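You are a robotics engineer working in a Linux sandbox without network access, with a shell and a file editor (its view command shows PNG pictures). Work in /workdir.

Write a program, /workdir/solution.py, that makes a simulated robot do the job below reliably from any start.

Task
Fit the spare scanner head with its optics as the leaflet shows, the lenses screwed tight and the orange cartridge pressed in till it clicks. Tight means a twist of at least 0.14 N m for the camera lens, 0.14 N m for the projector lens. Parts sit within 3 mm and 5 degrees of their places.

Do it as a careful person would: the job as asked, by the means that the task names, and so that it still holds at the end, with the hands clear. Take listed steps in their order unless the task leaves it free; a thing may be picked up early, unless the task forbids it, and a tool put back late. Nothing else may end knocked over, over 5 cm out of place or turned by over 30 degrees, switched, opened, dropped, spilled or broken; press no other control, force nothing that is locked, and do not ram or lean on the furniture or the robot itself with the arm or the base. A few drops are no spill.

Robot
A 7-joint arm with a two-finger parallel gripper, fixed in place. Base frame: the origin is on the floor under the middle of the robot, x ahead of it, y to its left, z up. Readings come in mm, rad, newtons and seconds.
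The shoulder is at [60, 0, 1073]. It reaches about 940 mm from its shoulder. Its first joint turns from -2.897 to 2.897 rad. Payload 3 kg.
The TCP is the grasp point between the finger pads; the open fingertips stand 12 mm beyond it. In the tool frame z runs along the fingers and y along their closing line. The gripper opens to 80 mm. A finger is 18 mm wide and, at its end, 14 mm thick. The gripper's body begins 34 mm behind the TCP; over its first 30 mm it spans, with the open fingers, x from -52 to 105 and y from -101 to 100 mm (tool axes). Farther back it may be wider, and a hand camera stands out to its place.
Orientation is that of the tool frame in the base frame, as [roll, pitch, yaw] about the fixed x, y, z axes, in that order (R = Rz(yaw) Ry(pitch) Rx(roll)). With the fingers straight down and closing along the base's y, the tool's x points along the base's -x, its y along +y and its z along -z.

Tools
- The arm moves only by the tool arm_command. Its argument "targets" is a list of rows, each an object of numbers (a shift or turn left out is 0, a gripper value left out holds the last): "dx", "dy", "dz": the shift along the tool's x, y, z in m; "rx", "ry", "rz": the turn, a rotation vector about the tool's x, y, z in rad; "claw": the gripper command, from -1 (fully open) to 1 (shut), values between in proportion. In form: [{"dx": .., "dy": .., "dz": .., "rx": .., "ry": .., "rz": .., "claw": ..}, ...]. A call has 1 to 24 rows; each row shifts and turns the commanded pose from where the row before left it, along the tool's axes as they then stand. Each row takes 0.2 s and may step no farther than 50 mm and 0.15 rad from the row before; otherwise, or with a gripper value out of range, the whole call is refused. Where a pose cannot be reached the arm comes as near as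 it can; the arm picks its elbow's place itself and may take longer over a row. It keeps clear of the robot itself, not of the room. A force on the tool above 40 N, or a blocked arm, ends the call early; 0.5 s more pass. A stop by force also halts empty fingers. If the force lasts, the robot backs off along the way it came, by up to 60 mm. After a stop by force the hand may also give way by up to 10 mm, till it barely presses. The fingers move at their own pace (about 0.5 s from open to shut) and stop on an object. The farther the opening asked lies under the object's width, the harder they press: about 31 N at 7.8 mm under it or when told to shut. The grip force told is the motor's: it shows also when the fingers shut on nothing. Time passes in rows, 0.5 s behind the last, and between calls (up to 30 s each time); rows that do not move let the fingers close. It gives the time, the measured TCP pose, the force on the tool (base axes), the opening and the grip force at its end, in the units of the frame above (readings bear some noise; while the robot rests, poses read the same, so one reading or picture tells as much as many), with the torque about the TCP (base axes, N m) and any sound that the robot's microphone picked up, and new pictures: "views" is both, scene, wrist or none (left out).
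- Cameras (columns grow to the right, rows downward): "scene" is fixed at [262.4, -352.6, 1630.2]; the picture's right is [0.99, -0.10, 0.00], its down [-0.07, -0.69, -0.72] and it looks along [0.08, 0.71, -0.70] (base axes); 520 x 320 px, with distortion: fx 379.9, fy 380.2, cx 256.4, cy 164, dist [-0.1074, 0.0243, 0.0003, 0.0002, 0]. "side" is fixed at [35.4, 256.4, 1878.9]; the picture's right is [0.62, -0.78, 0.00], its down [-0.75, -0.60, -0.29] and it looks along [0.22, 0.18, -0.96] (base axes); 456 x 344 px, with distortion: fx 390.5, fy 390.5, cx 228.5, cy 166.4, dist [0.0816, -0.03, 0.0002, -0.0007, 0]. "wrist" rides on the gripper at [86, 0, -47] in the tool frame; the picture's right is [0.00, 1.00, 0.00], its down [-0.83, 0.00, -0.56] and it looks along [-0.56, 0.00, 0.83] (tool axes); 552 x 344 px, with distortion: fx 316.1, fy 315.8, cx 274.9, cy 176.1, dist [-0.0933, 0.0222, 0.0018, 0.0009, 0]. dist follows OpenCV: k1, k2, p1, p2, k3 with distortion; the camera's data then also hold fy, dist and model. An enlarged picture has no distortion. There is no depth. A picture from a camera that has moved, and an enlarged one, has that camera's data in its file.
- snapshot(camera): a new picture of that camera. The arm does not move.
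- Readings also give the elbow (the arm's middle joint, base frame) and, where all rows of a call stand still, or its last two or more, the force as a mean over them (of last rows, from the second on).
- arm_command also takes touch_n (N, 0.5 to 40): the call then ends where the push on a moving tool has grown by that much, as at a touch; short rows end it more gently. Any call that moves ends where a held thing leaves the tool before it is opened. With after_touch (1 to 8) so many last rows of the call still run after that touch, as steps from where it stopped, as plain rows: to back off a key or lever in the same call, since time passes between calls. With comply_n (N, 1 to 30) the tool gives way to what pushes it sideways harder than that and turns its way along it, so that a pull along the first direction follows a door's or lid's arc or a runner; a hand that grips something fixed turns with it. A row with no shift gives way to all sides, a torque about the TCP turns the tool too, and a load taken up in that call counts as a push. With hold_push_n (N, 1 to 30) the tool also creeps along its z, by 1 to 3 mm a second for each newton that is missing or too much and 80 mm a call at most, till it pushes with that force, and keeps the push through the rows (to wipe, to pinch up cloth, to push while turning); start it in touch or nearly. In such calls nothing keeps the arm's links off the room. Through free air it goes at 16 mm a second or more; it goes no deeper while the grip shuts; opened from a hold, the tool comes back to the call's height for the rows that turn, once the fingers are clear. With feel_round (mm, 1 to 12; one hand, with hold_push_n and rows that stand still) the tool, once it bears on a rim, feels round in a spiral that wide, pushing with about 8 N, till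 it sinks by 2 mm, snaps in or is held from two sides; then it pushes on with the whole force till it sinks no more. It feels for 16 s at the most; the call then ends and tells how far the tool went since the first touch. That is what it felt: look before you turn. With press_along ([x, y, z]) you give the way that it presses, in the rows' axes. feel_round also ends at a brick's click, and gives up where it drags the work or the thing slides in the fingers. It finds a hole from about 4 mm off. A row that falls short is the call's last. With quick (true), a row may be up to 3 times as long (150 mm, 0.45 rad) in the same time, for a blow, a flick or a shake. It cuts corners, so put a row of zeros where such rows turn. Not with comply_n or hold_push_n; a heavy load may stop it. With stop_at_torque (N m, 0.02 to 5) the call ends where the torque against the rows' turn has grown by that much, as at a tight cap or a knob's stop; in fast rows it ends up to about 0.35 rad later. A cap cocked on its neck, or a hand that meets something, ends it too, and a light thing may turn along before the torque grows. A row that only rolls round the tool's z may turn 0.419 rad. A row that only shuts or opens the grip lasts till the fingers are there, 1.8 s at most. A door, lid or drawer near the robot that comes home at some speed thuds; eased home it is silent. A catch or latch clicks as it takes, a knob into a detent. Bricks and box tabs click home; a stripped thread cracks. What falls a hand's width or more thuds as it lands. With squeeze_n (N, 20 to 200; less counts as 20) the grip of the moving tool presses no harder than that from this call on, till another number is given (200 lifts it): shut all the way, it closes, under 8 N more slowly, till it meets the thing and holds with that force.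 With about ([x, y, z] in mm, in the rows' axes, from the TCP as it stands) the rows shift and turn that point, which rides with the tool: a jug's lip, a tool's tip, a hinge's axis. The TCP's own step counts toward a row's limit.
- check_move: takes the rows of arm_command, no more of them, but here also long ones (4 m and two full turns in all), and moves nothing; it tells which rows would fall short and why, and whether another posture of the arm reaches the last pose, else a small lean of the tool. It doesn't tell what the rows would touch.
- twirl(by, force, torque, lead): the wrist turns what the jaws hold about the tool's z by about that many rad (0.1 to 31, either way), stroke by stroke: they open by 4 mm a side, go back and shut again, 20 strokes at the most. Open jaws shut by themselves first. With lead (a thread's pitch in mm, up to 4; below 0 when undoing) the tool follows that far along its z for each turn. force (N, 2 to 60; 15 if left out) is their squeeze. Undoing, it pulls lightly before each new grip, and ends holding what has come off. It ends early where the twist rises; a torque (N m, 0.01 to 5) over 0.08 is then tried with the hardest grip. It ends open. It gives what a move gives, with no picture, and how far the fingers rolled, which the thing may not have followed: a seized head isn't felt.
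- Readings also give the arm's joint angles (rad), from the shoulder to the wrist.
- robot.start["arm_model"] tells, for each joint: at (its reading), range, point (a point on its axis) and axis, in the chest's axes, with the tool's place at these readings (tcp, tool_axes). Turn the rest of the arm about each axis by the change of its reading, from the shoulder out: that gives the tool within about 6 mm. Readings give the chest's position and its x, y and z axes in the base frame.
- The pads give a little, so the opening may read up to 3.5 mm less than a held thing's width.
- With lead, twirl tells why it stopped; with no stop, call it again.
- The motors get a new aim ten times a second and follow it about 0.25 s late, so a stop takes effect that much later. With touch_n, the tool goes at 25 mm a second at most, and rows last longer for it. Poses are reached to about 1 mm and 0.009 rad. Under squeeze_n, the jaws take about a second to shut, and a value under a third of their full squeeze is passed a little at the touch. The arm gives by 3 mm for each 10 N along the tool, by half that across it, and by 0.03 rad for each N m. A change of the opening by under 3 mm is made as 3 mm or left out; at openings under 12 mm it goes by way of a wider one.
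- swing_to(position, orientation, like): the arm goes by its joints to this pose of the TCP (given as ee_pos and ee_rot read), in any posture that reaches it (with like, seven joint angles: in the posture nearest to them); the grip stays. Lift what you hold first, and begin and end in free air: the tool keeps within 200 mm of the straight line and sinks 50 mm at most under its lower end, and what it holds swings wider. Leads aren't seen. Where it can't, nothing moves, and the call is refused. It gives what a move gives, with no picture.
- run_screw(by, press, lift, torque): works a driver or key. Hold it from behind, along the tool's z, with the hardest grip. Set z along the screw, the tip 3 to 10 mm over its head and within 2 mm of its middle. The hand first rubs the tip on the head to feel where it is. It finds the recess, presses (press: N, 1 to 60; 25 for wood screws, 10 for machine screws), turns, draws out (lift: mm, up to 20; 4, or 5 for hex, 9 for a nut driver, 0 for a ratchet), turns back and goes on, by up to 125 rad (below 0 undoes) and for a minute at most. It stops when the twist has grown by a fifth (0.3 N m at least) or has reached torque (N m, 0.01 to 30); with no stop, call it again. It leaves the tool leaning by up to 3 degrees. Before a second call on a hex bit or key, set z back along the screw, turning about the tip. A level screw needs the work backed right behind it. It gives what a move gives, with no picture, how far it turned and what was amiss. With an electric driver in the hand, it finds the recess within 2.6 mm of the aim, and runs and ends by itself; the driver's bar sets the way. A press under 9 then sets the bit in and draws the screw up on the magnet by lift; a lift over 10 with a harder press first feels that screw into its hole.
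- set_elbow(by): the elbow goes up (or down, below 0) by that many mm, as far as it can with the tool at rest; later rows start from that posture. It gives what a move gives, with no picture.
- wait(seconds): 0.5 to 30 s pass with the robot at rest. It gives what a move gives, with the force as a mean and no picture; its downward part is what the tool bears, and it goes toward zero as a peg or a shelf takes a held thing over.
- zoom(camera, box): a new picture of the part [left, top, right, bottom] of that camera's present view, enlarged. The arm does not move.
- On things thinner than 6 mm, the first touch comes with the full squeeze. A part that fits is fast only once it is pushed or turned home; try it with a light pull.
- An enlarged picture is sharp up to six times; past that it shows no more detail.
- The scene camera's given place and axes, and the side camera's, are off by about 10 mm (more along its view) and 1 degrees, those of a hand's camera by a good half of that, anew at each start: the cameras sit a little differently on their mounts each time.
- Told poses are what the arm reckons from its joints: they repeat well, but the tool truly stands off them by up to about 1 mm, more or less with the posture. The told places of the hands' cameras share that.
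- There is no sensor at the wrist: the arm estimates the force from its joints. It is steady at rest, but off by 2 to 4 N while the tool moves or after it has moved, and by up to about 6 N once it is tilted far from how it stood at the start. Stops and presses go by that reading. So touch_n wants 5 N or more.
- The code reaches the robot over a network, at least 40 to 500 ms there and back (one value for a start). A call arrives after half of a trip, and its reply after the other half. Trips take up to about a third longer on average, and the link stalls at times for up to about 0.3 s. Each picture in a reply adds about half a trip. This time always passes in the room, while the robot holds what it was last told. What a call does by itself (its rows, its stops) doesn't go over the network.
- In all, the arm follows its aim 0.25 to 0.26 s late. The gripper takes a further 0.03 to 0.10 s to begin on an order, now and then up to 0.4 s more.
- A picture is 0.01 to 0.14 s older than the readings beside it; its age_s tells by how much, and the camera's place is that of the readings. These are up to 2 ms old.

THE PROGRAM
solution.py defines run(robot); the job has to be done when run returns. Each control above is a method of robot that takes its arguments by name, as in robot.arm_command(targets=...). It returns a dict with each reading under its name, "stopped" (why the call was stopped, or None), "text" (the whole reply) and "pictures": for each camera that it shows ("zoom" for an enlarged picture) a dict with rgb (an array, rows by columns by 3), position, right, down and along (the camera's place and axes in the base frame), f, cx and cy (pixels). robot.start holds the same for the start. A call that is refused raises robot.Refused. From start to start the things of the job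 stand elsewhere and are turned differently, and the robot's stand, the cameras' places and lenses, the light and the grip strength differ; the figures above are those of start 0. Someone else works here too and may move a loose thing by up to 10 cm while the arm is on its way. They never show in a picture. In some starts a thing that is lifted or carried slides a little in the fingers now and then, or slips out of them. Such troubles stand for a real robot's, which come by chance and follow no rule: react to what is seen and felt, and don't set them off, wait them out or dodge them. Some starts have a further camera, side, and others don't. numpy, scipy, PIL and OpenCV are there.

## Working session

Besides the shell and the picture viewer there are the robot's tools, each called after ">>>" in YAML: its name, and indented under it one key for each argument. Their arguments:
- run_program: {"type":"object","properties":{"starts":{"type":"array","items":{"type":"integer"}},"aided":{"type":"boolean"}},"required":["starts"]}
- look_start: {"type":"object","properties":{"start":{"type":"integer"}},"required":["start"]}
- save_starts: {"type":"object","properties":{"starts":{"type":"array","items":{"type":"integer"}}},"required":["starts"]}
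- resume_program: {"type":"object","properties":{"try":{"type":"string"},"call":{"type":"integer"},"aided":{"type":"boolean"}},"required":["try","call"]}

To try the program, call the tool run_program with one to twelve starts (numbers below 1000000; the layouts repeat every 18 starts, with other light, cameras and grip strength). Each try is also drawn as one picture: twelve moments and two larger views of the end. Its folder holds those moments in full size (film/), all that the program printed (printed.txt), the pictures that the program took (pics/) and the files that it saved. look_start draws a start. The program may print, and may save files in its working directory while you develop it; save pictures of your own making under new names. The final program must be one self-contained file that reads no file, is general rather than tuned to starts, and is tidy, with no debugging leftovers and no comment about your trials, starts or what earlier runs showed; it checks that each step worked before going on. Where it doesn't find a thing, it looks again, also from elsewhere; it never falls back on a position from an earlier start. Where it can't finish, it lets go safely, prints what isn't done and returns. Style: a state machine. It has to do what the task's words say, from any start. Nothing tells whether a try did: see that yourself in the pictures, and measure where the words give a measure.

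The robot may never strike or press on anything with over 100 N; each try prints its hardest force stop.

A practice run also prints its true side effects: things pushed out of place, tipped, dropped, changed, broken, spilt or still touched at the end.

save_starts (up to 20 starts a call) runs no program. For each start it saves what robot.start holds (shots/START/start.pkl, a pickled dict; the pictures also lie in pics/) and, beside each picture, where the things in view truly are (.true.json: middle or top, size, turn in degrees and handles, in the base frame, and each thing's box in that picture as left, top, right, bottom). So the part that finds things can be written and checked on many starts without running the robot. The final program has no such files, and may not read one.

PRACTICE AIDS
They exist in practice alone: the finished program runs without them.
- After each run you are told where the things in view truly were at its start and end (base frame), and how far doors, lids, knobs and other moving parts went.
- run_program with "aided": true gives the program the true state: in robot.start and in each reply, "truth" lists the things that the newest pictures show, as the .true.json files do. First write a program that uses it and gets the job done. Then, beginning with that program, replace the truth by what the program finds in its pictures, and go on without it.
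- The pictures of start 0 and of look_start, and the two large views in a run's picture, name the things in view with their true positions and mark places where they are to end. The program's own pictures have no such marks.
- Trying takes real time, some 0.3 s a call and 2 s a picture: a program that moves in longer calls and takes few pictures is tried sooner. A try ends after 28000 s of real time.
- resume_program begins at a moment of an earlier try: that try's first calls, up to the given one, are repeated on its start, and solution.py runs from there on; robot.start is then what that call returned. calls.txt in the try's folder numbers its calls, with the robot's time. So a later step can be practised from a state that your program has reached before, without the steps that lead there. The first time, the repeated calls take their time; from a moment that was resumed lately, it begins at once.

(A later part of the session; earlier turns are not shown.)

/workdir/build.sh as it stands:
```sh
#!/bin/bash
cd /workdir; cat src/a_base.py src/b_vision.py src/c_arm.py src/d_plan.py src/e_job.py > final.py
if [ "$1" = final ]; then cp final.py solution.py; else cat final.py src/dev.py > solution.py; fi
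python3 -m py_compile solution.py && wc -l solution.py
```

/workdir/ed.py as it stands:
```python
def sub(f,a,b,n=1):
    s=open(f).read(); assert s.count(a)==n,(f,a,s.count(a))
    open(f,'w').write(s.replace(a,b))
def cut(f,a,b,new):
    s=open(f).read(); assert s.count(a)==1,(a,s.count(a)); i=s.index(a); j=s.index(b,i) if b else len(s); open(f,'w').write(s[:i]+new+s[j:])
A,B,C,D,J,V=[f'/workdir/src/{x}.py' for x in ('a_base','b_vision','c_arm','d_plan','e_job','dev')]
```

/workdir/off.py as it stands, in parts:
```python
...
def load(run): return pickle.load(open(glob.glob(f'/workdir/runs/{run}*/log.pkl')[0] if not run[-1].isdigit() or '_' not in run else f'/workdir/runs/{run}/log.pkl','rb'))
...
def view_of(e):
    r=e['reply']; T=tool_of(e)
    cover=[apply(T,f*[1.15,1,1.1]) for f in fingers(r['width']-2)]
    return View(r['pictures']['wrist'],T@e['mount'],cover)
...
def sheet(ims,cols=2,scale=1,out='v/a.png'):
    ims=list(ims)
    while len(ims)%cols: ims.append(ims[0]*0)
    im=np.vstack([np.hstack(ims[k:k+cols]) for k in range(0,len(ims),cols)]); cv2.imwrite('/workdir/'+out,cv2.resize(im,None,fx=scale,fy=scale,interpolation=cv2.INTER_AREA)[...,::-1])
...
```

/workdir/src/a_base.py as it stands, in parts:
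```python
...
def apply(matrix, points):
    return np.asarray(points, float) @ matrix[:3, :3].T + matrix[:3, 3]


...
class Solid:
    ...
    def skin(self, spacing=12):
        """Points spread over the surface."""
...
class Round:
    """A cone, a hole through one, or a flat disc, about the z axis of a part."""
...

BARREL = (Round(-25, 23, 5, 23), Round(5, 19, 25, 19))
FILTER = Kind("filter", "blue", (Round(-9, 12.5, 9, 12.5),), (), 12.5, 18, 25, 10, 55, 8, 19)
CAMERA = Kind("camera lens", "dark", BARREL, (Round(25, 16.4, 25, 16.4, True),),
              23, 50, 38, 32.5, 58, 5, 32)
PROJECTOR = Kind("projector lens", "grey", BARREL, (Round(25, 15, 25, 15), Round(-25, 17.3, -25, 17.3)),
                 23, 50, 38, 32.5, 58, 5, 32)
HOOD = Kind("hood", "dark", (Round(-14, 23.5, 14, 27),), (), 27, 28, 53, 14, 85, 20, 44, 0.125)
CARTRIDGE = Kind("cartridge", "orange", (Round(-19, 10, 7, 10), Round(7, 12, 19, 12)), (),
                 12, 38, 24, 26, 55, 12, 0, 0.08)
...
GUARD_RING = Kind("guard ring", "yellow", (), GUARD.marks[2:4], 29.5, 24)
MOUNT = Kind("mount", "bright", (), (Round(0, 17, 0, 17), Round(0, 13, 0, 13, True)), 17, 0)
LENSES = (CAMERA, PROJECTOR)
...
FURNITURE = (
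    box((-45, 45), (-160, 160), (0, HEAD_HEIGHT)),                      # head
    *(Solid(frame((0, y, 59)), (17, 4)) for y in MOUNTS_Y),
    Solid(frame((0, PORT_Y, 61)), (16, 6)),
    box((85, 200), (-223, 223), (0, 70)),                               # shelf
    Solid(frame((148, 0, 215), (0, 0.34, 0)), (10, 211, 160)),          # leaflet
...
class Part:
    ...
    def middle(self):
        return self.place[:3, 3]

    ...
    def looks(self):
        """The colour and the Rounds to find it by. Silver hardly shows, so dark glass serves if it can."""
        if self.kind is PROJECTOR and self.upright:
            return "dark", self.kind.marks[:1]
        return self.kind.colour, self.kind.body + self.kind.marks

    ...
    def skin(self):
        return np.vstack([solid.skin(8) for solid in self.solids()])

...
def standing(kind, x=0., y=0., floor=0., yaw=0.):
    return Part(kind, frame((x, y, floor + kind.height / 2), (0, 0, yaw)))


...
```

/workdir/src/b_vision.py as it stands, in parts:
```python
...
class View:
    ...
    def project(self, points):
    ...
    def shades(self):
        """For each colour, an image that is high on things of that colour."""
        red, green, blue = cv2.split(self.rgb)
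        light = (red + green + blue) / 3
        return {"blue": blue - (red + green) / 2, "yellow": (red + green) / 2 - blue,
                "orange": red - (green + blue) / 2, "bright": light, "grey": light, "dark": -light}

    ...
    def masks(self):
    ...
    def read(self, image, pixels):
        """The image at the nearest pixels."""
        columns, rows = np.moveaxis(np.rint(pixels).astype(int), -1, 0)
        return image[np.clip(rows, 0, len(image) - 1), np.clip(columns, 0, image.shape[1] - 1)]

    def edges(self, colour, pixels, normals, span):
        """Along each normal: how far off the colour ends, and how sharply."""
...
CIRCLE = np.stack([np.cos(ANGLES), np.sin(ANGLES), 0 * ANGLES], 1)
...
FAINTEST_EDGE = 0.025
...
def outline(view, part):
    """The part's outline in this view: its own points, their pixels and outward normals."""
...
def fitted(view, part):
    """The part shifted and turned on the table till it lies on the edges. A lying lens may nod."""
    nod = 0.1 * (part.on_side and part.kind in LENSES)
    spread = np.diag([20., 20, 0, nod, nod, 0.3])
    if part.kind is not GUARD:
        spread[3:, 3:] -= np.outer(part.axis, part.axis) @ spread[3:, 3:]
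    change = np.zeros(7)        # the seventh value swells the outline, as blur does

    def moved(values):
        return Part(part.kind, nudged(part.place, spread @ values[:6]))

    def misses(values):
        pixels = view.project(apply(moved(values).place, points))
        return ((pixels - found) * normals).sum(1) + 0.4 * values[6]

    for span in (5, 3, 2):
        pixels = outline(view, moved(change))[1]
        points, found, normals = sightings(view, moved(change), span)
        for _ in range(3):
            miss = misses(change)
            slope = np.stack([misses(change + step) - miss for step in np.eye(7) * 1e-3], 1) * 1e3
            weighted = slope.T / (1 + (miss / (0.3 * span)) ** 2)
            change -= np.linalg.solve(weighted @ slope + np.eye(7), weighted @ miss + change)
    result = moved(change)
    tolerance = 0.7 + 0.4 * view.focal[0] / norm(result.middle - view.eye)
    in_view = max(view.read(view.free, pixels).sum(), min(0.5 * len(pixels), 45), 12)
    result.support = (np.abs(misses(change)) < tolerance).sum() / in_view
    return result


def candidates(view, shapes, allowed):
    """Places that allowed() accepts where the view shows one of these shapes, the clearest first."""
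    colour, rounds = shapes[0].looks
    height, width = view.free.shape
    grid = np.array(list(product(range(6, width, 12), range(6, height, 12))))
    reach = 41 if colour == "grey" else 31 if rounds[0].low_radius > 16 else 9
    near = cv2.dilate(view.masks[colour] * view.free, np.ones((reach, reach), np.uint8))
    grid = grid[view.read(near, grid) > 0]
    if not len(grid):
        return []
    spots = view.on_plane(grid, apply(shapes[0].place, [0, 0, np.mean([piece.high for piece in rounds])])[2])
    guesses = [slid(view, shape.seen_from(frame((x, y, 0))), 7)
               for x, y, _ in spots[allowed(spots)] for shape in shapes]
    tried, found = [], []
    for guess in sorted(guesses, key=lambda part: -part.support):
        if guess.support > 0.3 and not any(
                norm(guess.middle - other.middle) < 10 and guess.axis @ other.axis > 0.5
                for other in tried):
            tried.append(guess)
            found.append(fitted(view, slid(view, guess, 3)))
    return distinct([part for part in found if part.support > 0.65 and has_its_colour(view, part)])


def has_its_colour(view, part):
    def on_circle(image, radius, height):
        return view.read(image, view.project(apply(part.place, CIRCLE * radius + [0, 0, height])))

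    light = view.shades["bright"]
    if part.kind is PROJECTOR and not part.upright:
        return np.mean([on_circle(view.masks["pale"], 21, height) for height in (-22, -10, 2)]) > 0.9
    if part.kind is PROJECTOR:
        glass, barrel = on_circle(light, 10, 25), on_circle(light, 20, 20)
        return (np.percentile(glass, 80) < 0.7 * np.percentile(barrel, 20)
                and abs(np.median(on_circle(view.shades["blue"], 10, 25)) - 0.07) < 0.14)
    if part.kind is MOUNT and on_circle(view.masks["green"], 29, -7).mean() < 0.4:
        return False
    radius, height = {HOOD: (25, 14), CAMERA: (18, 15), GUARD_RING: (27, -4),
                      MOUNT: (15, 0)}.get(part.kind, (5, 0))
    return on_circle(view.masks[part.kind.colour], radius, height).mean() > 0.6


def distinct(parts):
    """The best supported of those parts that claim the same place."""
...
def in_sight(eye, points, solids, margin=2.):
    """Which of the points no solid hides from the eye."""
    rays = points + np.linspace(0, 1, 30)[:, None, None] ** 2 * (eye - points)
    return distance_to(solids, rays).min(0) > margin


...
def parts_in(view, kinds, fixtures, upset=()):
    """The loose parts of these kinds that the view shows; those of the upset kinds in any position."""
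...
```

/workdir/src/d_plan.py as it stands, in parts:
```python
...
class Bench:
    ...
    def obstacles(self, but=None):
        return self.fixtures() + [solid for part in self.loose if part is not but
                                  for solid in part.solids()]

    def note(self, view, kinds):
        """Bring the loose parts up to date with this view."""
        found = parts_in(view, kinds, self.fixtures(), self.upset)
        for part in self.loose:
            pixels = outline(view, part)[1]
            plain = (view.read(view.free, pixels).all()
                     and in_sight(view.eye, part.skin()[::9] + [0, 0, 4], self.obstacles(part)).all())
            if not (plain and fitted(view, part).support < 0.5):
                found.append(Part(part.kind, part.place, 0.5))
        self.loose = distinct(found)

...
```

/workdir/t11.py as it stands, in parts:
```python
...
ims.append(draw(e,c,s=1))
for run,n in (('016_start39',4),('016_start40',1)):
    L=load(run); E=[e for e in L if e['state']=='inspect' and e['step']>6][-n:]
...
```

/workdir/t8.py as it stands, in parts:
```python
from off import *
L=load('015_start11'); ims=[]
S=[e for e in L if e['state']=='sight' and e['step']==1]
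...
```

View /workdir/v/a.png

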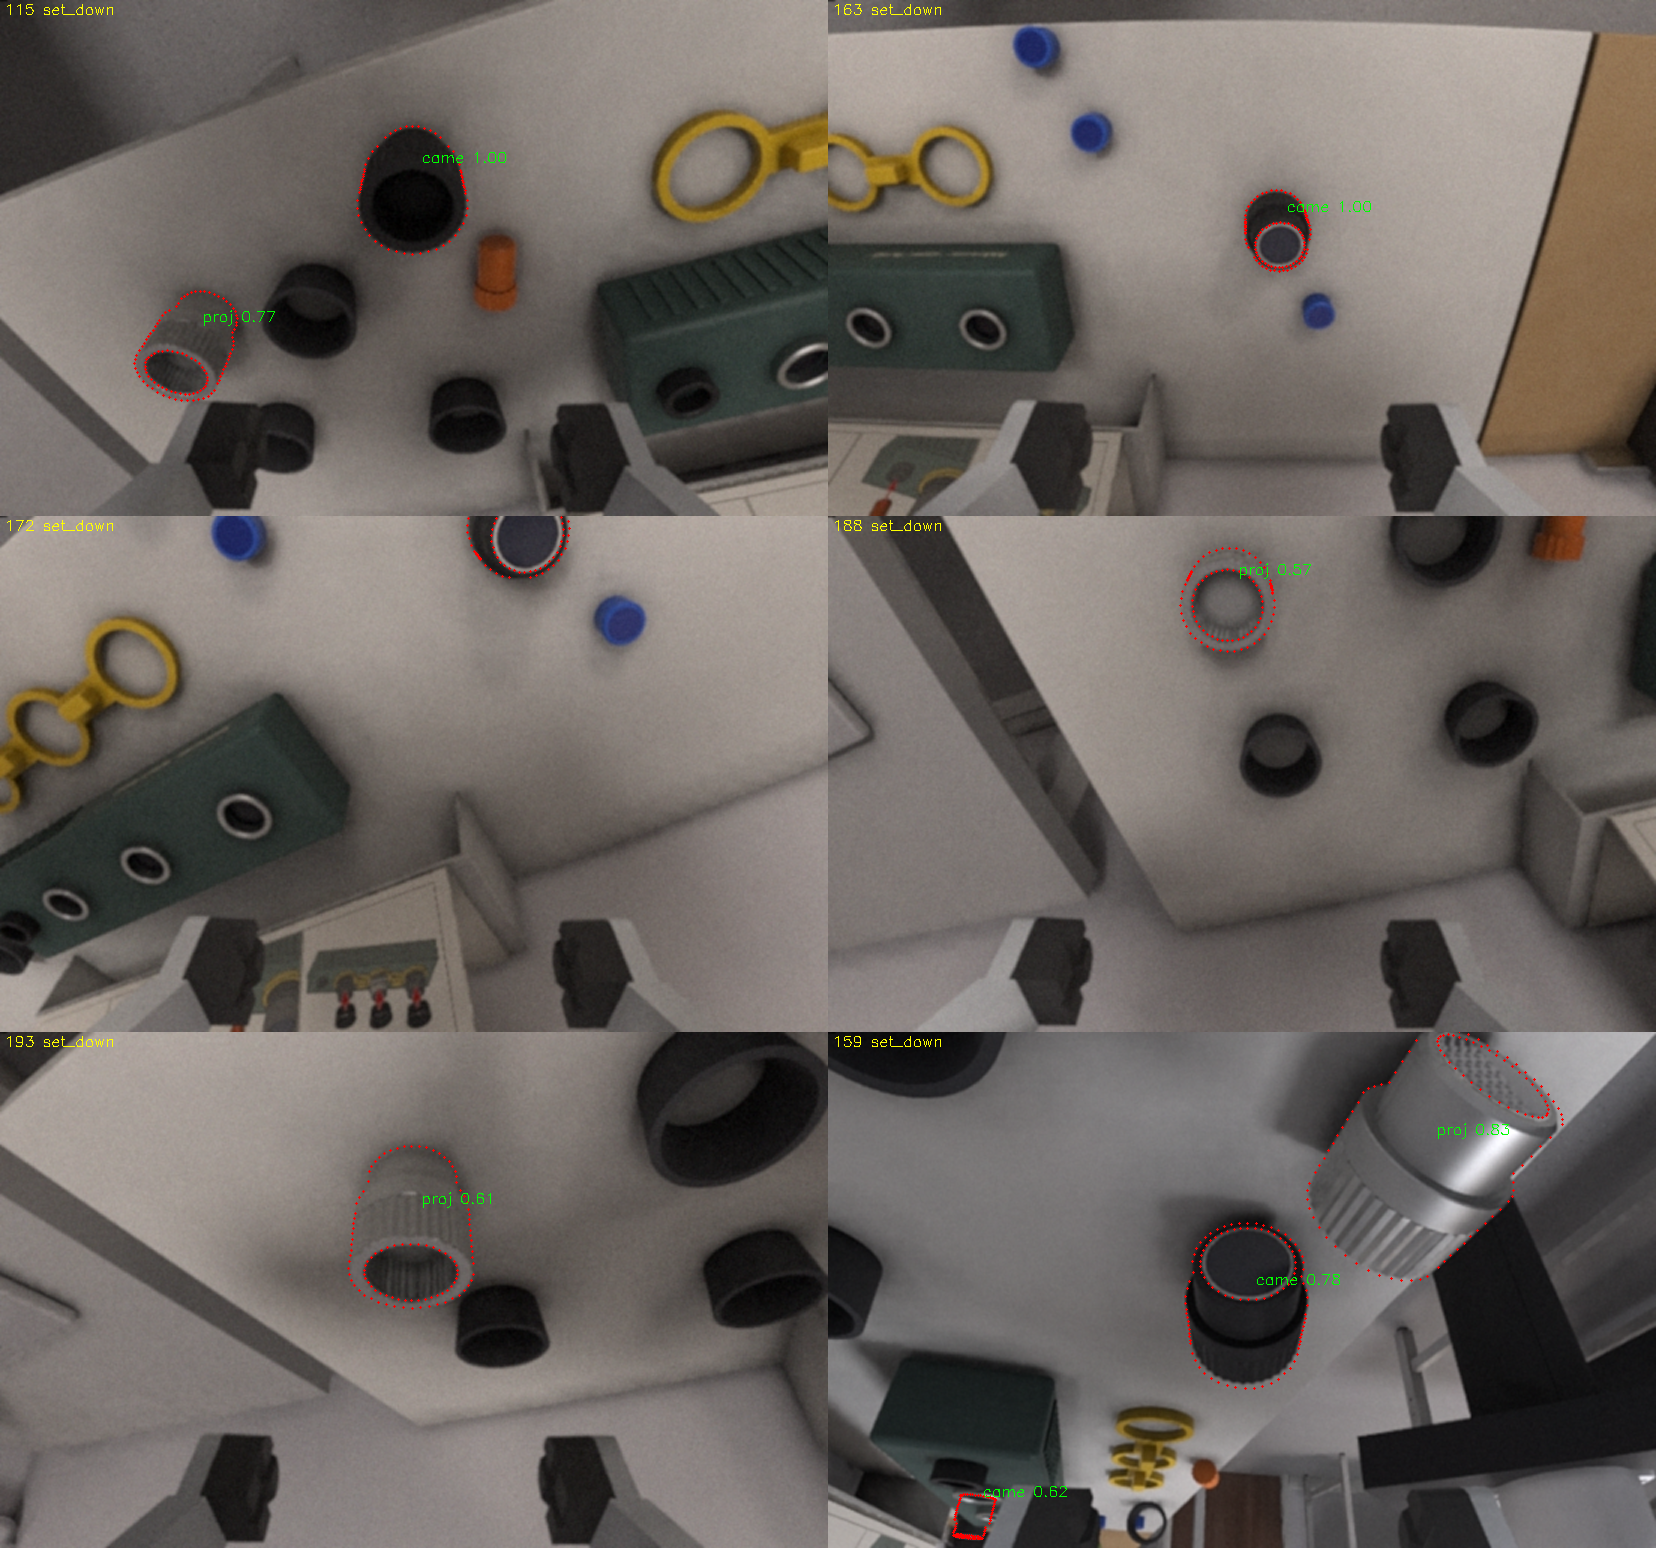

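```bash
cd /workdir && cat > t23.py <<'EOF'
from off import *
NAME={'blue filter':FILTER,'lens hood':HOOD,'camera lens':CAMERA,'projector lens':PROJECTOR}
R={k:[] for k in NAME.values()}
runs=[r.split('/')[-2] for r in sorted(glob.glob('runs/01[4569]*/log.pkl')+glob.glob('runs/02[34]*/log.pkl'))]
for run in runs:
    for e in load(run)[9:60]:
        if e['state'] in('find_head','calibrate'): continue
        v=None
        for t in e['reply'].get('truth',[]):
            k=NAME.get(t['name']); c=apply(inv(e['bench']),t['centre'])
            if k and t['tilt']<10 and c[2]<30:
                v=v or view_of(e); p=standing(k,*c[:2])
                if norm(c-v.eye)>450 or not len(outline(v,p)[1]) or v.read(v.free,outline(v,p)[1]).mean()<.95 or not in_sight(v.eye,p.middle[None],FURNITURE)[0]: continue
                p=fitted(v,p)
                oc=lambda im,r,h: v.read(im,v.project(apply(p.place,CIRCLE*r+[0,0,h])))
                x=[oc(v.masks['dark'],r,h).mean() for r,h in ((18,15),(21,3),(21,-10),(21,-22))] if k is CAMERA else [np.percentile(oc(v.shades['bright'],10,25),80)/np.percentile(oc(v.shades['bright'],20,20),20),np.median(oc(v.shades['blue'],10,25))] if k is PROJECTOR else []
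                R[k].append((run,e['n'],e['state'],p.support,has_its_colour(v,p),*x))
pickle.dump({k.name:r for k,r in R.items()},open('col.pkl','wb'))
for k,r in R.items():
    s=np.array([x[3:] for x in r],float); print(k.name,len(r),'support pct',np.percentile(s[:,0],[1,5,25,50]),'colour fails',(s[s[:,0]>.65,1]==0).sum(),'low support',(s[:,0]<=.65).sum())
    if s.shape[1]>2: print(np.percentile(s[s[:,0]>.65,2:],[0,1,5,50,95,99,100],axis=0))
    print([(x[0][4:],x[1],x[2],round(x[3],2),x[4]) for x in r if x[3]<=.65 or not x[4]][:30])
EOF
python3 t23.py
```

```text
filter 627 support pct [0.42 0.67 0.94 0.98] colour fails 4 low support 17
[('start4', 36, 'sight', np.float64(0.42), np.False_), ('start4', 53, 'sight', np.float64(0.63), np.False_), ('start11', 62, 'sight', np.float64(0.63), np.True_), ('start11', 64, 'sight', np.float64(0.42), np.False_), ('start11', 72, 'sight', np.float64(0.42), np.False_), ('start11', 80, 'sight', np.float64(0.42), np.False_), ('start11', 88, 'sight', np.float64(0.42), np.False_), ('start11', 96, 'sight', np.float64(0.42), np.False_), ('start11', 104, 'sight', np.float64(0.42), np.False_), ('start11', 112, 'sight', np.float64(0.42), np.False_), ('start11', 120, 'sight', np.float64(0.42), np.False_), ('start11', 128, 'sight', np.float64(0.42), np.False_), ('start11', 136, 'sight', np.float64(0.42), np.False_), ('start11', 144, 'sight', np.float64(0.42), np.False_), ('start11', 152, 'sight', np.float64(0.42), np.False_), ('start11', 160, 'sight', np.float64(0.42), np.False_), ('start39', 81, 'sight', np.float64(1.0), np.False_), ('start40', 56, 'sight', np.float64(0.65), np.False_), ('start39', 85, 'sight', np.float64(1.0), np.False_), ('start40', 61, 'sight', np.float64(0.65), np.False_), ('start12', 177, 'set_down', np.float64(0.63),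 np.True_)]
hood 547 support pct [0.63 0.78 0.94 1.  ] colour fails 16 low support 6
[('start1', 109, 'inspect', np.float64(0.66), np.False_), ('start10', 92, 'inspect', np.float64(0.93), np.False_), ('start15', 96, 'inspect', np.float64(1.0), np.False_), ('start16', 90, 'inspect', np.float64(1.0), np.False_), ('start17', 134, 'inspect', np.float64(1.0), np.False_), ('start6', 90, 'inspect', np.float64(0.59), np.False_), ('start20', 325, 'sight', np.float64(1.0), np.False_), ('start23', 145, 'inspect', np.float64(1.0), np.False_), ('start23', 145, 'inspect', np.float64(0.67), np.False_), ('start29', 122, 'inspect', np.float64(1.0), np.False_), ('start29', 122, 'inspect', np.float64(1.0), np.False_), ('start29', 319, 'survey', np.float64(0.98), np.False_), ('start23', 401, 'sight', np.float64(0.57), np.True_), ('start23', 409, 'sight', np.float64(0.59), np.True_), ('start29', 33, 'survey', np.float64(0.98), np.False_), ('start9', 152, 'set_down', np.float64(0.6), np.True_), ('start10', 189, 'set_down', np.float64(0.57), np.True_), ('start10', 191, 'set_down', np.float64(0.45), np.False_), ('start10', 197, 'set_down', np.float64(1.0), np.False_), ('start27', 185, 'set_down', np.float64(1.0), np.False_), ('start27', 202, 'set_down', np.float64(1.0), np.False_), ('start27', 204, 'set_down', np.float64(0.86), np.False_)]
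camera lens 373 support pct [0.56 0.61 0.74 0.82] colour fails 10 low support 42
[[0.55 0.65 0.78 0.5 ]
 [0.58 0.78 0.85 0.88]
 [0.62 0.85 0.9  0.93]
 [0.9  0.95 0.95 0.97]
 [0.97 1.   1.   1.  ]
 [1.   1.   1.   1.  ]
 [1.   1.   1.   1.  ]]
[('start0', 32, 'survey', np.float64(0.98), np.False_), ('start0', 32, 'survey', np.float64(1.0), np.False_), ('start0', 36, 'sight', np.float64(0.62), np.True_), ('start4', 32, 'survey', np.float64(1.0), np.False_), ('start7', 32, 'survey', np.float64(1.0), np.False_), ('start1', 36, 'sight', np.float64(0.48), np.True_), ('start1', 115, 'sight', np.float64(0.61), np.True_), ('start1', 229, 'inspect', np.float64(0.86), np.False_), ('start1', 235, 'sight', np.float64(0.63), np.True_), ('start10', 98, 'sight', np.float64(0.64), np.True_), ('start10', 220, 'sight', np.float64(0.61), np.True_), ('start14', 32, 'survey', np.float64(1.0), np.False_), ('start14', 120, 'sight', np.float64(0.59), np.True_), ('start14', 260, 'sight', np.float64(0.64), np.True_), ('start14', 262, 'sight', np.float64(0.59), np.True_), ('start17', 76, 'sight', np.float64(0.6), np.True_), ('start17', 110, 'set_down', np.float64(0.58), np.True_), ('start6', 94, 'sight', np.float64(0.63), np.True_), ('start20', 114, 'sight', np.float64(0.57), np.True_), ('start23', 149, 'sight', np.float64(0.64), np.True_), ('start26', 236, 'sight', np.float64(0.62), np.True_), ('start26', 260, 'sight', np.float64(0.62), np.True_), ('start29', 60, 'inspect', np.float64(0.55), np.False_), ('start29', 255, 'sight', np.float64(0.49), np.False_), ('start30', 105, 'sight', np.float64(0.62), np.True_), ('start31', 256, 'sight', np.float64(0.62), np.True_), ('start34', 228, 'sight', np.float64(0.65), np.True_), ('start36', 36, 'sight', np.float64(0.58), np.True_), ('start36', 130, 'sight',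 np.float64(0.62), np.True_), ('start36', 130, 'sight', np.float64(0.64), np.True_)]
projector lens 218 support pct [1. 1. 1. 1.] colour fails 42 low support 0
[[0.39 0.02]
 [0.4  0.02]
 [0.41 0.03]
 [0.6  0.06]
 [0.96 0.08]
 [1.02 0.09]
 [1.03 0.11]]
[('start0', 36, 'sight', np.float64(1.0), np.False_), ('start0', 104, 'set_down', np.float64(1.0), np.False_), ('start3', 113, 'sight', np.float64(1.0), np.False_), ('start3', 122, 'bring', np.float64(1.0), np.False_), ('start7', 163, 'inspect', np.float64(1.0), np.False_), ('start10', 36, 'sight', np.float64(1.0), np.False_), ('start10', 158, 'sight', np.float64(1.0), np.False_), ('start15', 52, 'inspect', np.float64(1.0), np.False_), ('start15', 162, 'sight', np.float64(1.0), np.False_), ('start17', 36, 'sight', np.float64(1.0), np.False_), ('start17', 92, 'set_down', np.float64(1.0), np.False_), ('start17', 140, 'sight', np.float64(1.0), np.False_), ('start6', 50, 'inspect', np.float64(1.0), np.False_), ('start6', 160, 'sight', np.float64(1.0), np.False_), ('start6', 162, 'sight', np.float64(1.0), np.False_), ('start23', 52, 'inspect', np.float64(1.0), np.False_), ('start23', 211, 'sight', np.float64(1.0), np.False_), ('start23', 213, 'sight', np.float64(1.0), np.False_), ('start26', 45, 'bring', np.float64(1.0), np.False_), ('start26', 52, 'inspect', np.float64(1.0), np.False_), ('start26', 164, 'sight', np.float64(1.0), np.False_), ('start30', 56, 'sight', np.float64(1.0), np.False_), ('start30', 167, 'sight', np.float64(1.0), np.False_), ('start31', 122, 'sight', np.float64(1.0), np.False_), ('start31', 124, 'sight', np.float64(1.0), np.False_), ('start31', 131, 'bring', np.float64(1.0), np.False_), ('start31', 186, 'sight', np.float64(1.0), np.False_), ('start32', 96, 'sight', np.float64(1.0), np.False_), ('start32',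 118, 'sight', np.float64(1.0), np.False_), ('start34', 52, 'inspect', np.float64(0.95), np.False_)]
```

```bash
cd /workdir && cat > t24.py <<'EOF'
from off import *
NAME={'blue filter':FILTER,'lens hood':HOOD,'camera lens':CAMERA,'projector lens':PROJECTOR}
ims=[]
for run,n,k in (('015_start14',262,CAMERA),('015_start10',220,CAMERA),('015_start1',235,CAMERA),('016_start26',236,CAMERA),('016_start29',319,HOOD),('016_start39',81,FILTER),('015_start10',158,PROJECTOR),('016_start31',186,PROJECTOR)):
    for e in load(run):
        if e['n']==n:
            v=view_of(e); ps=[fitted(v,standing(k,*apply(inv(e['bench']),t['centre'])[:2])) for t in e['reply']['truth'] if NAME.get(t['name']) is k and t['centre'][2]<770]
            ps=[p for p in ps if p.support>.4]
            p=min(ps,key=lambda p:p.support if k is CAMERA else has_its_colour(v,p))
            c=v.project(p.middle); r=45*316/norm(p.middle-v.eye); s=200/r; M=np.array([[s,0,200-s*c[0]],[0,s,200-s*c[1]]])
            im=cv2.warpAffine(e['reply']['pictures']['wrist']['rgb'],M,(400,400),flags=cv2.INTER_CUBIC); im=np.clip(im*1.6,0,255).astype(np.uint8)
            pts,pix,nor=outline(v,p); off,st=v.edges(p.looks[0],pix,nor,2)
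            for q,o,g in zip(pix,off,st): cv2.circle(im,tuple((M@[*q,1]).round().astype(int).tolist()),2,(0,255,0) if g>FAINTEST_EDGE and abs(o)<1.5 else (255,0,0) if g<=FAINTEST_EDGE else (255,255,0),-1)
            cv2.putText(im,f"{run[4:]} {n} {p.support:.2f}",(2,14),0,.5,(255,255,0),1); ims.append(im)
sheet(ims,4)
EOF
python3 t24.py
```

```text
(no output)
```

View /workdir/v/a.png

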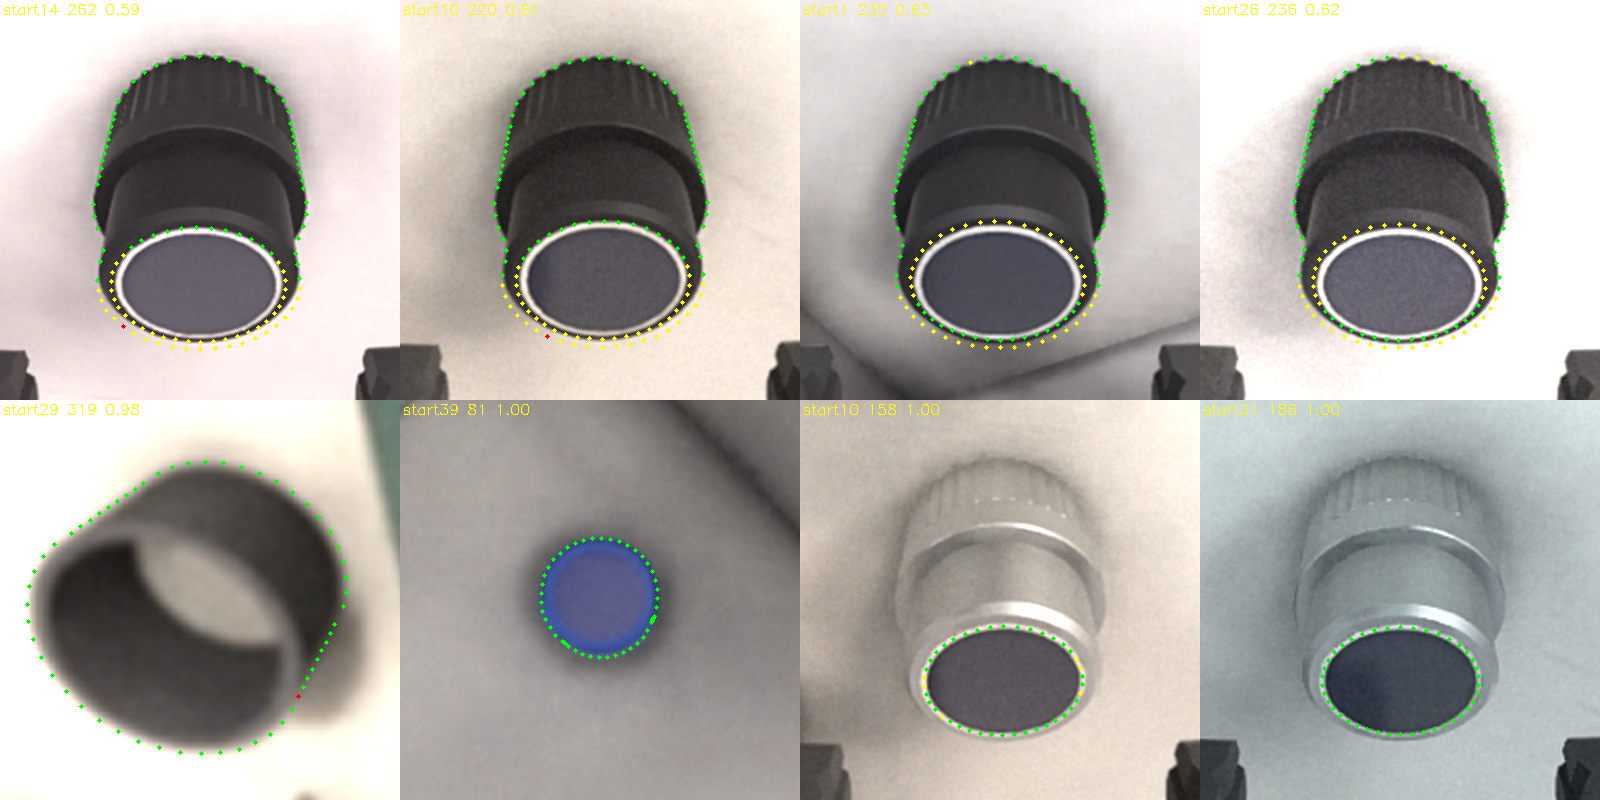

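```bash
cd /workdir && cat > t25.py <<'EOF'
from off import *
NAME={'blue filter':FILTER,'lens hood':HOOD,'camera lens':CAMERA,'projector lens':PROJECTOR}
runs=[r.split('/')[-2] for r in sorted(glob.glob('runs/01[4569]*/log.pkl')+glob.glob('runs/02[34]*/log.pkl'))]
S=[]; X={k:[] for k in NAME.values()}
for run in runs:
    for e in load(run)[9:60]:
        if e['state'] not in('survey','sight'): continue
        v=None
        for t in e['reply'].get('truth',[]):
            k=NAME.get(t['name']); c=apply(inv(e['bench']),t['centre'])
            if k and t['tilt']<10 and c[2]<30:
                v=v or view_of(e); p=standing(k,*c[:2])
                if norm(c-v.eye)>450 or not len(outline(v,p)[1]) or v.read(v.free,outline(v,p)[1]).mean()<.95 or not in_sight(v.eye,p.middle[None],FURNITURE)[0]: continue
                if k is CAMERA and len(S)<140 and (norm(c-v.eye)<200 or len(S)%2): S.append((e,c))
                p=fitted(v,p)
                if p.support<.55: continue
                oc=lambda im,r,h: v.read(im,v.project(apply(p.place,CIRCLE*r+[0,0,h])))
                L=v.shades['bright']
                if k in LENSES: X[k].append([np.percentile(oc(L,10,25),80)/np.median(oc(L,17.5,24)),np.median(oc(L,10,25))/np.median(oc(L,17.5,24)),np.median(oc(L,21,-10))])
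                if k is HOOD: X[k].append([oc(v.masks['dark'],25,14).mean(),oc(v.masks['dark'],24.5,7).mean(),np.median(oc(L,25,14)),np.median(oc(L,24.5,7))])
                if k is FILTER: X[k].append([oc(v.masks['blue'],5,0).mean(),oc(v.masks['blue'],10,0).mean(),oc(v.masks['blue'],11,5).mean()])
for k,x in X.items(): print(k.name,len(x)); print(np.percentile(x,[0,1,5,50,95,99,100],axis=0).T)
S=[(view_of(e),c) for e,c in S]
for top,ring,rz in ((25,16.4,25),(23,16.4,25),(23,16,25),(23,15.7,25),(22,15.7,25),(23.5,15.7,25),(23,15.4,25),(23,15.7,24.5)):
    object.__setattr__(CAMERA,'body',(Round(-25,23,5,23),Round(5,19,top,19))); object.__setattr__(CAMERA,'marks',(Round(rz,ring,rz,ring,True),))
    r=[]
    for v,c in S:
        p=fitted(v,standing(CAMERA,*c[:2])); d=(v.eye-c)[:2]; r.append((norm(c-v.eye),p.support,(p.middle-c)[:2]@d/norm(d)))
    r=np.array(r); near=r[:,0]<200
    print(top,ring,rz,'near',near.sum(),np.percentile(r[near,1],[0,10,50]),r[near,2].mean().round(2),r[near,2].std().round(2),'far',np.percentile(r[~near,1],[0,10,50]),r[~near,2].mean().round(2))
EOF
python3 t25.py
```

```text
filter 490
[[0.25 0.78 1.   1.   1.   1.   1.  ]
 [0.5  0.8  0.84 1.   1.   1.   1.  ]
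 [0.65 0.86 0.97 1.   1.   1.   1.  ]]
hood 464
[[0.53 0.65 0.83 1.   1.   1.   1.  ]
 [0.88 0.97 0.97 1.   1.   1.   1.  ]
 [0.19 0.21 0.24 0.34 0.4  0.42 0.44]
 [0.12 0.13 0.17 0.24 0.35 0.38 0.4 ]]
camera lens 328
[[0.69 0.82 0.91 1.45 1.85 1.99 2.4 ]
 [0.69 0.8  0.88 1.41 1.76 1.93 2.33]
 [0.11 0.14 0.15 0.24 0.29 0.32 0.34]]
projector lens 198
[[0.34 0.37 0.39 0.52 0.6  0.64 0.86]
 [0.28 0.28 0.29 0.49 0.56 0.62 0.82]
 [0.46 0.47 0.48 0.57 0.67 0.72 0.73]]
25 16.4 25 near 119 [0.48 0.62 0.74] -0.4 0.42 far [0.7  0.71 0.89] 0.03
23 16.4 25 near 119 [0.63 0.79 0.93] -0.64 0.54 far [0.83 0.88 0.97] -0.39
23 16 25 near 119 [0.84 0.98 1.  ] -0.45 0.52 far [0.88 0.9  0.98] -0.21
23 15.7 25 near 119 [0.83 0.99 1.  ] -0.36 0.51 far [0.87 0.9  0.99] -0.12
22 15.7 25 near 119 [0.77 0.89 0.99] -0.4 0.5 far [0.79 0.82 0.92] -0.1
23.5 15.7 25 near 119 [0.83 1.   1.  ] -0.28 0.51 far [0.86 0.9  0.99] -0.06
23 15.4 25 near 119 [0.83 0.95 1.  ] -0.34 0.51 far [0.86 0.87 0.98] -0.09
23 15.7 24.5 near 119 [0.84 1.   1.  ] -0.62 0.54 far [0.86 0.9  0.99] -0.41
```

```bash
cd /workdir && cat > e14.py <<'EOF'
from ed import *
sub(A,'Round(5, 19, 25, 19))','Round(5, 19, 23.5, 19))')
sub(A,'Round(25, 16.4, 25, 16.4, True)','Round(25, 15.7, 25, 15.7, True)')
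cut(B,'''        glass, barrel = on_circle(light, 10, 25)''','''    if part.kind is MOUNT and''','''        return (np.percentile(on_circle(light, 10, 25), 80) < 0.72 * np.median(on_circle(light, 17.5, 24))
                and np.median(on_circle(light, 21, -10)) > 0.37
                and abs(np.median(on_circle(view.shades["blue"], 10, 25)) - 0.07) < 0.14)
''')
sub(B,'''{HOOD: (25, 14), CAMERA: (18, 15), GUARD_RING: (27, -4),
                      MOUNT: (15, 0)}.get(part.kind, (5, 0))''','''{FILTER: (11, 5), CAMERA: (21, -10), HOOD: (24.5, 7), CARTRIDGE: (5, 0),
                      GUARD_RING: (27, -4), MOUNT: (15, 0)}[part.kind]''')
sub(B,'''    result.support = (np.abs(misses(change)) < tolerance).sum() / in_view
''','''    showing = 0.8 if part.looks[0] == "grey" else 1
    result.support = min((np.abs(misses(change)) < tolerance).sum() / (showing * in_view), 1)
''')
sub(B,'''    reach = 41 if colour == "grey" else 31 if rounds[0].low_radius > 16 else 9
''','''    reach = 9 if shapes[0].on_side or rounds[0].low_radius < 16 else 31
    reach += 12 * (colour == "grey")
''')
cut(D,'''            pixels = outline(view, part)[1]
            plain''','''        self.loose = distinct(found)''','''            plain = (view.read(view.free, outline(view, part)[1]).all()
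                     and in_sight(view.eye, part.skin()[::9] + [0, 0, 4], self.obstacles(part)).all())
            support = fitted(view, part).support
            if support > 0.5 or not plain:
                found.append(Part(part.kind, part.place, max(support - 0.1, 0.5)))
''')
EOF
python3 e14.py && ./build.sh && cat > t26.py <<'EOF'
from off import *
import cProfile,pstats
e=[e for e in load('023_start12') if e['n']==120][0]; v=view_of(e)
for k in (FILTER,CAMERA,PROJECTOR,HOOD,CARTRIDGE):
    t0=time.time(); a=parts_in(v,[k],FURNITURE); t1=time.time(); b=parts_in(v,[k],FURNITURE,[k]); print(k.name,round(t1-t0,1),round(time.time()-t1,1),[(p.middle.round(),p.axis,round(p.support,2)) for p in b])
cProfile.run('parts_in(v,[CAMERA],FURNITURE,[CAMERA])','prof'); pstats.Stats('prof').sort_stats('cumtime').print_stats(12)
EOF
python3 t26.py | cut -c1-200
```

```text
1520 solution.py
filter 0.0 0.0 []
camera lens 0.8 5.6 [(array([-123., -299.,   23.]), array([ 0.27, -0.96, -0.  ]), np.float64(0.84))]
projector lens 0.3 18.3 [(array([-148., -380.,   23.]), array([-0.03, -1.  , -0.02]), 0.95), (array([-174., -359.,   23.]), array([ 1.  , -0.  , -0.05]), np.float64(0.72)), (array([-174., -307.,   23.
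hood 0.4 3.4 [(array([ -18., -391.,   14.]), array([0., 0., 1.]), np.float64(1.0)), (array([  53., -249.,   14.]), array([0., 0., 1.]), np.float64(0.97))]
cartridge 0.0 0.0 []
Fri Dec 25 09:40:17 2026    prof

         4098959 function calls (4091401 primitive calls) in 6.469 seconds

   Ordered by: cumulative time
   List reduced from 201 to 12 due to restriction <12>

   ncalls  tottime  percall  cumtime  percall filename:lineno(function)
        1    0.000    0.000    6.469    6.469 {built-in method builtins.exec}
        1    0.000    0.000    6.469    6.469 <string>:1(<module>)
        1    0.001    0.001    6.469    6.469 <string>:293(parts_in)
        3    0.009    0.003    6.466    2.155 <string>:204(candidates)
     3445    0.025    0.000    5.906    0.002 <string>:156(slid)
     3765    0.594    0.000    3.136    0.001 <string>:120(outline)
     3445    0.646    0.000    2.769    0.001 <string>:147(best_shift)
     7109    0.834    0.000    1.245    0.000 <string>:69(read)
     9238    0.263    0.000    1.194    0.000 <string>:100(round_outline)
    99884    0.917    0.000    0.917    0.000 {method 'reduce' of 'numpy.ufunc' objects}
    62822    0.022    0.000    0.892    0.000 {method 'sum' of 'numpy.ndarray' objects}
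```

```bash
cd /workdir && cat > t27.py <<'EOF'
from off import *
for run,lo,hi in eval(sys.argv[1]):
    for e in load(run):
        if e['state'] in('find_head','calibrate') or not lo<=e['n']<=hi: continue
        v=view_of(e); t0=time.time(); ps=parts_in(v,[PROJECTOR],FURNITURE,[PROJECTOR]); out=[]
        T=[(t,apply(inv(e['bench']),t['centre'])) for t in e['reply']['truth'] if 'proj' in t['name']]
        ok=False
        for p in ps:
            oc=lambda im,r,h: v.read(im,v.project(apply(p.place,CIRCLE*r+[0,0,h])))
            f=np.mean([oc(v.masks['grey'],r,h) for r,h in ((19,-20),(15,-10),(19,-10))])
            good=bool(T) and norm((T[0][1]-p.middle)[:2])<8; ok|=good
            out.append(f"{'TRUE' if good else 'false'} {'up' if p.upright else 'side' if p.on_side else 'inv'}{'/%d'%T[0][0]['tilt'] if good else ''} s{p.support:.2f} f{f:.2f}")
        if T and not ok:
            q=v.project(T[0][1])
            if 40<q[0]<510 and 40<q[1]<280 and norm(T[0][1]-v.eye)<420: out.append(f"MISS {T[0][0]['tilt']} {norm(T[0][1]-v.eye):.0f}")
        print(run[4:],e['n'],f'{time.time()-t0:.0f}s','; '.join(out),flush=True)
EOF
(timeout 570 python3 t27.py "[('023_start12',70,170),('019_start36',229,261),('024_start27',50,170)]" > p1.txt 2>&1 & timeout 570 python3 t27.py "[('024_start4',50,195),('024_start30',50,190),('024_start10',50,180)]" > p2.txt 2>&1; wait; cat p1.txt p2.txt)
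```

```text
start12 76 14s TRUE side/90 s0.95 f0.72
start12 95 17s 
start12 114 8s 
start12 120 19s TRUE side/90 s0.95 f0.77; false side s0.72 f0.07; false side s0.68 f0.00
start12 124 16s 
start12 128 15s false side s0.71 f0.50; false side s0.69 f0.00
start12 132 10s 
start12 136 15s 
start12 140 19s 
start12 144 22s false side s0.69 f0.00
start12 148 16s 
start12 152 15s 
start12 159 26s MISS 90 138
start12 161 29s MISS 90 96
start12 167 21s TRUE side/90 s0.95 f0.62
start12 169 26s false side s0.73 f0.31; MISS 90 144
start36 229 21s 
start36 233 15s false side s0.70 f0.00
start36 237 12s TRUE inv/180 s0.95 f0.73
start36 241 12s TRUE inv/180 s0.84 f0.59
start36 245 16s TRUE inv/180 s0.91 f0.72
start36 249 15s TRUE up/180 s0.85 f0.50; false side s0.66 f0.00
start36 253 21s false side s0.72 f0.00; false side s0.66 f0.00
start36 257 27s 
start36 261 20s 
start27 56 20s TRUE side/90 s0.66 f0.47
start27 76 14s 
start27 97 13s 
start27 123 16s 
start27 146 20s false side s0.68 f0.81; false side s0.66 f0.53; MISS 90 349
start27 150 17s 
start27 154 11s 
start27 159 6s 
start4 56 19s TRUE side/102 s0.81 f0.57
start4 74 22s TRUE inv/180 s0.90 f0.61
start4 94 20s 
start4 115 26s TRUE up/180 s0.82 f0.28; false up s0.68 f0.17
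start4 155 21s TRUE inv/180 s0.95 f0.73
start4 159 17s false side s0.68 f0.00
start4 163 14s false side s0.69 f0.11
start4 168 10s 
start4 172 17s 
start4 176 18s 
start4 180 21s TRUE up/180 s0.80 f0.46; false side s0.68 f0.01
start4 184 27s 
start4 188 26s false side s0.65 f0.32; MISS 180 270
start4 193 25s TRUE inv/180 s0.68 f0.45
start4 195 24s TRUE up/180 s0.70 f0.26
start30 55 30s TRUE side/102 s0.72 f0.43
start30 76 17s 
start30 97 25s 
start30 118 30s 
start30 143 35s TRUE side/102 s0.95 f0.44
start30 148 26s false side s0.74 f0.59; false side s0.69 f0.02; false side s0.66 f0.01; MISS 102 325
start30 152 20s false side s0.66 f0.22
start30 156 19s 
start30 160 16s 
start30 165 25s 
```

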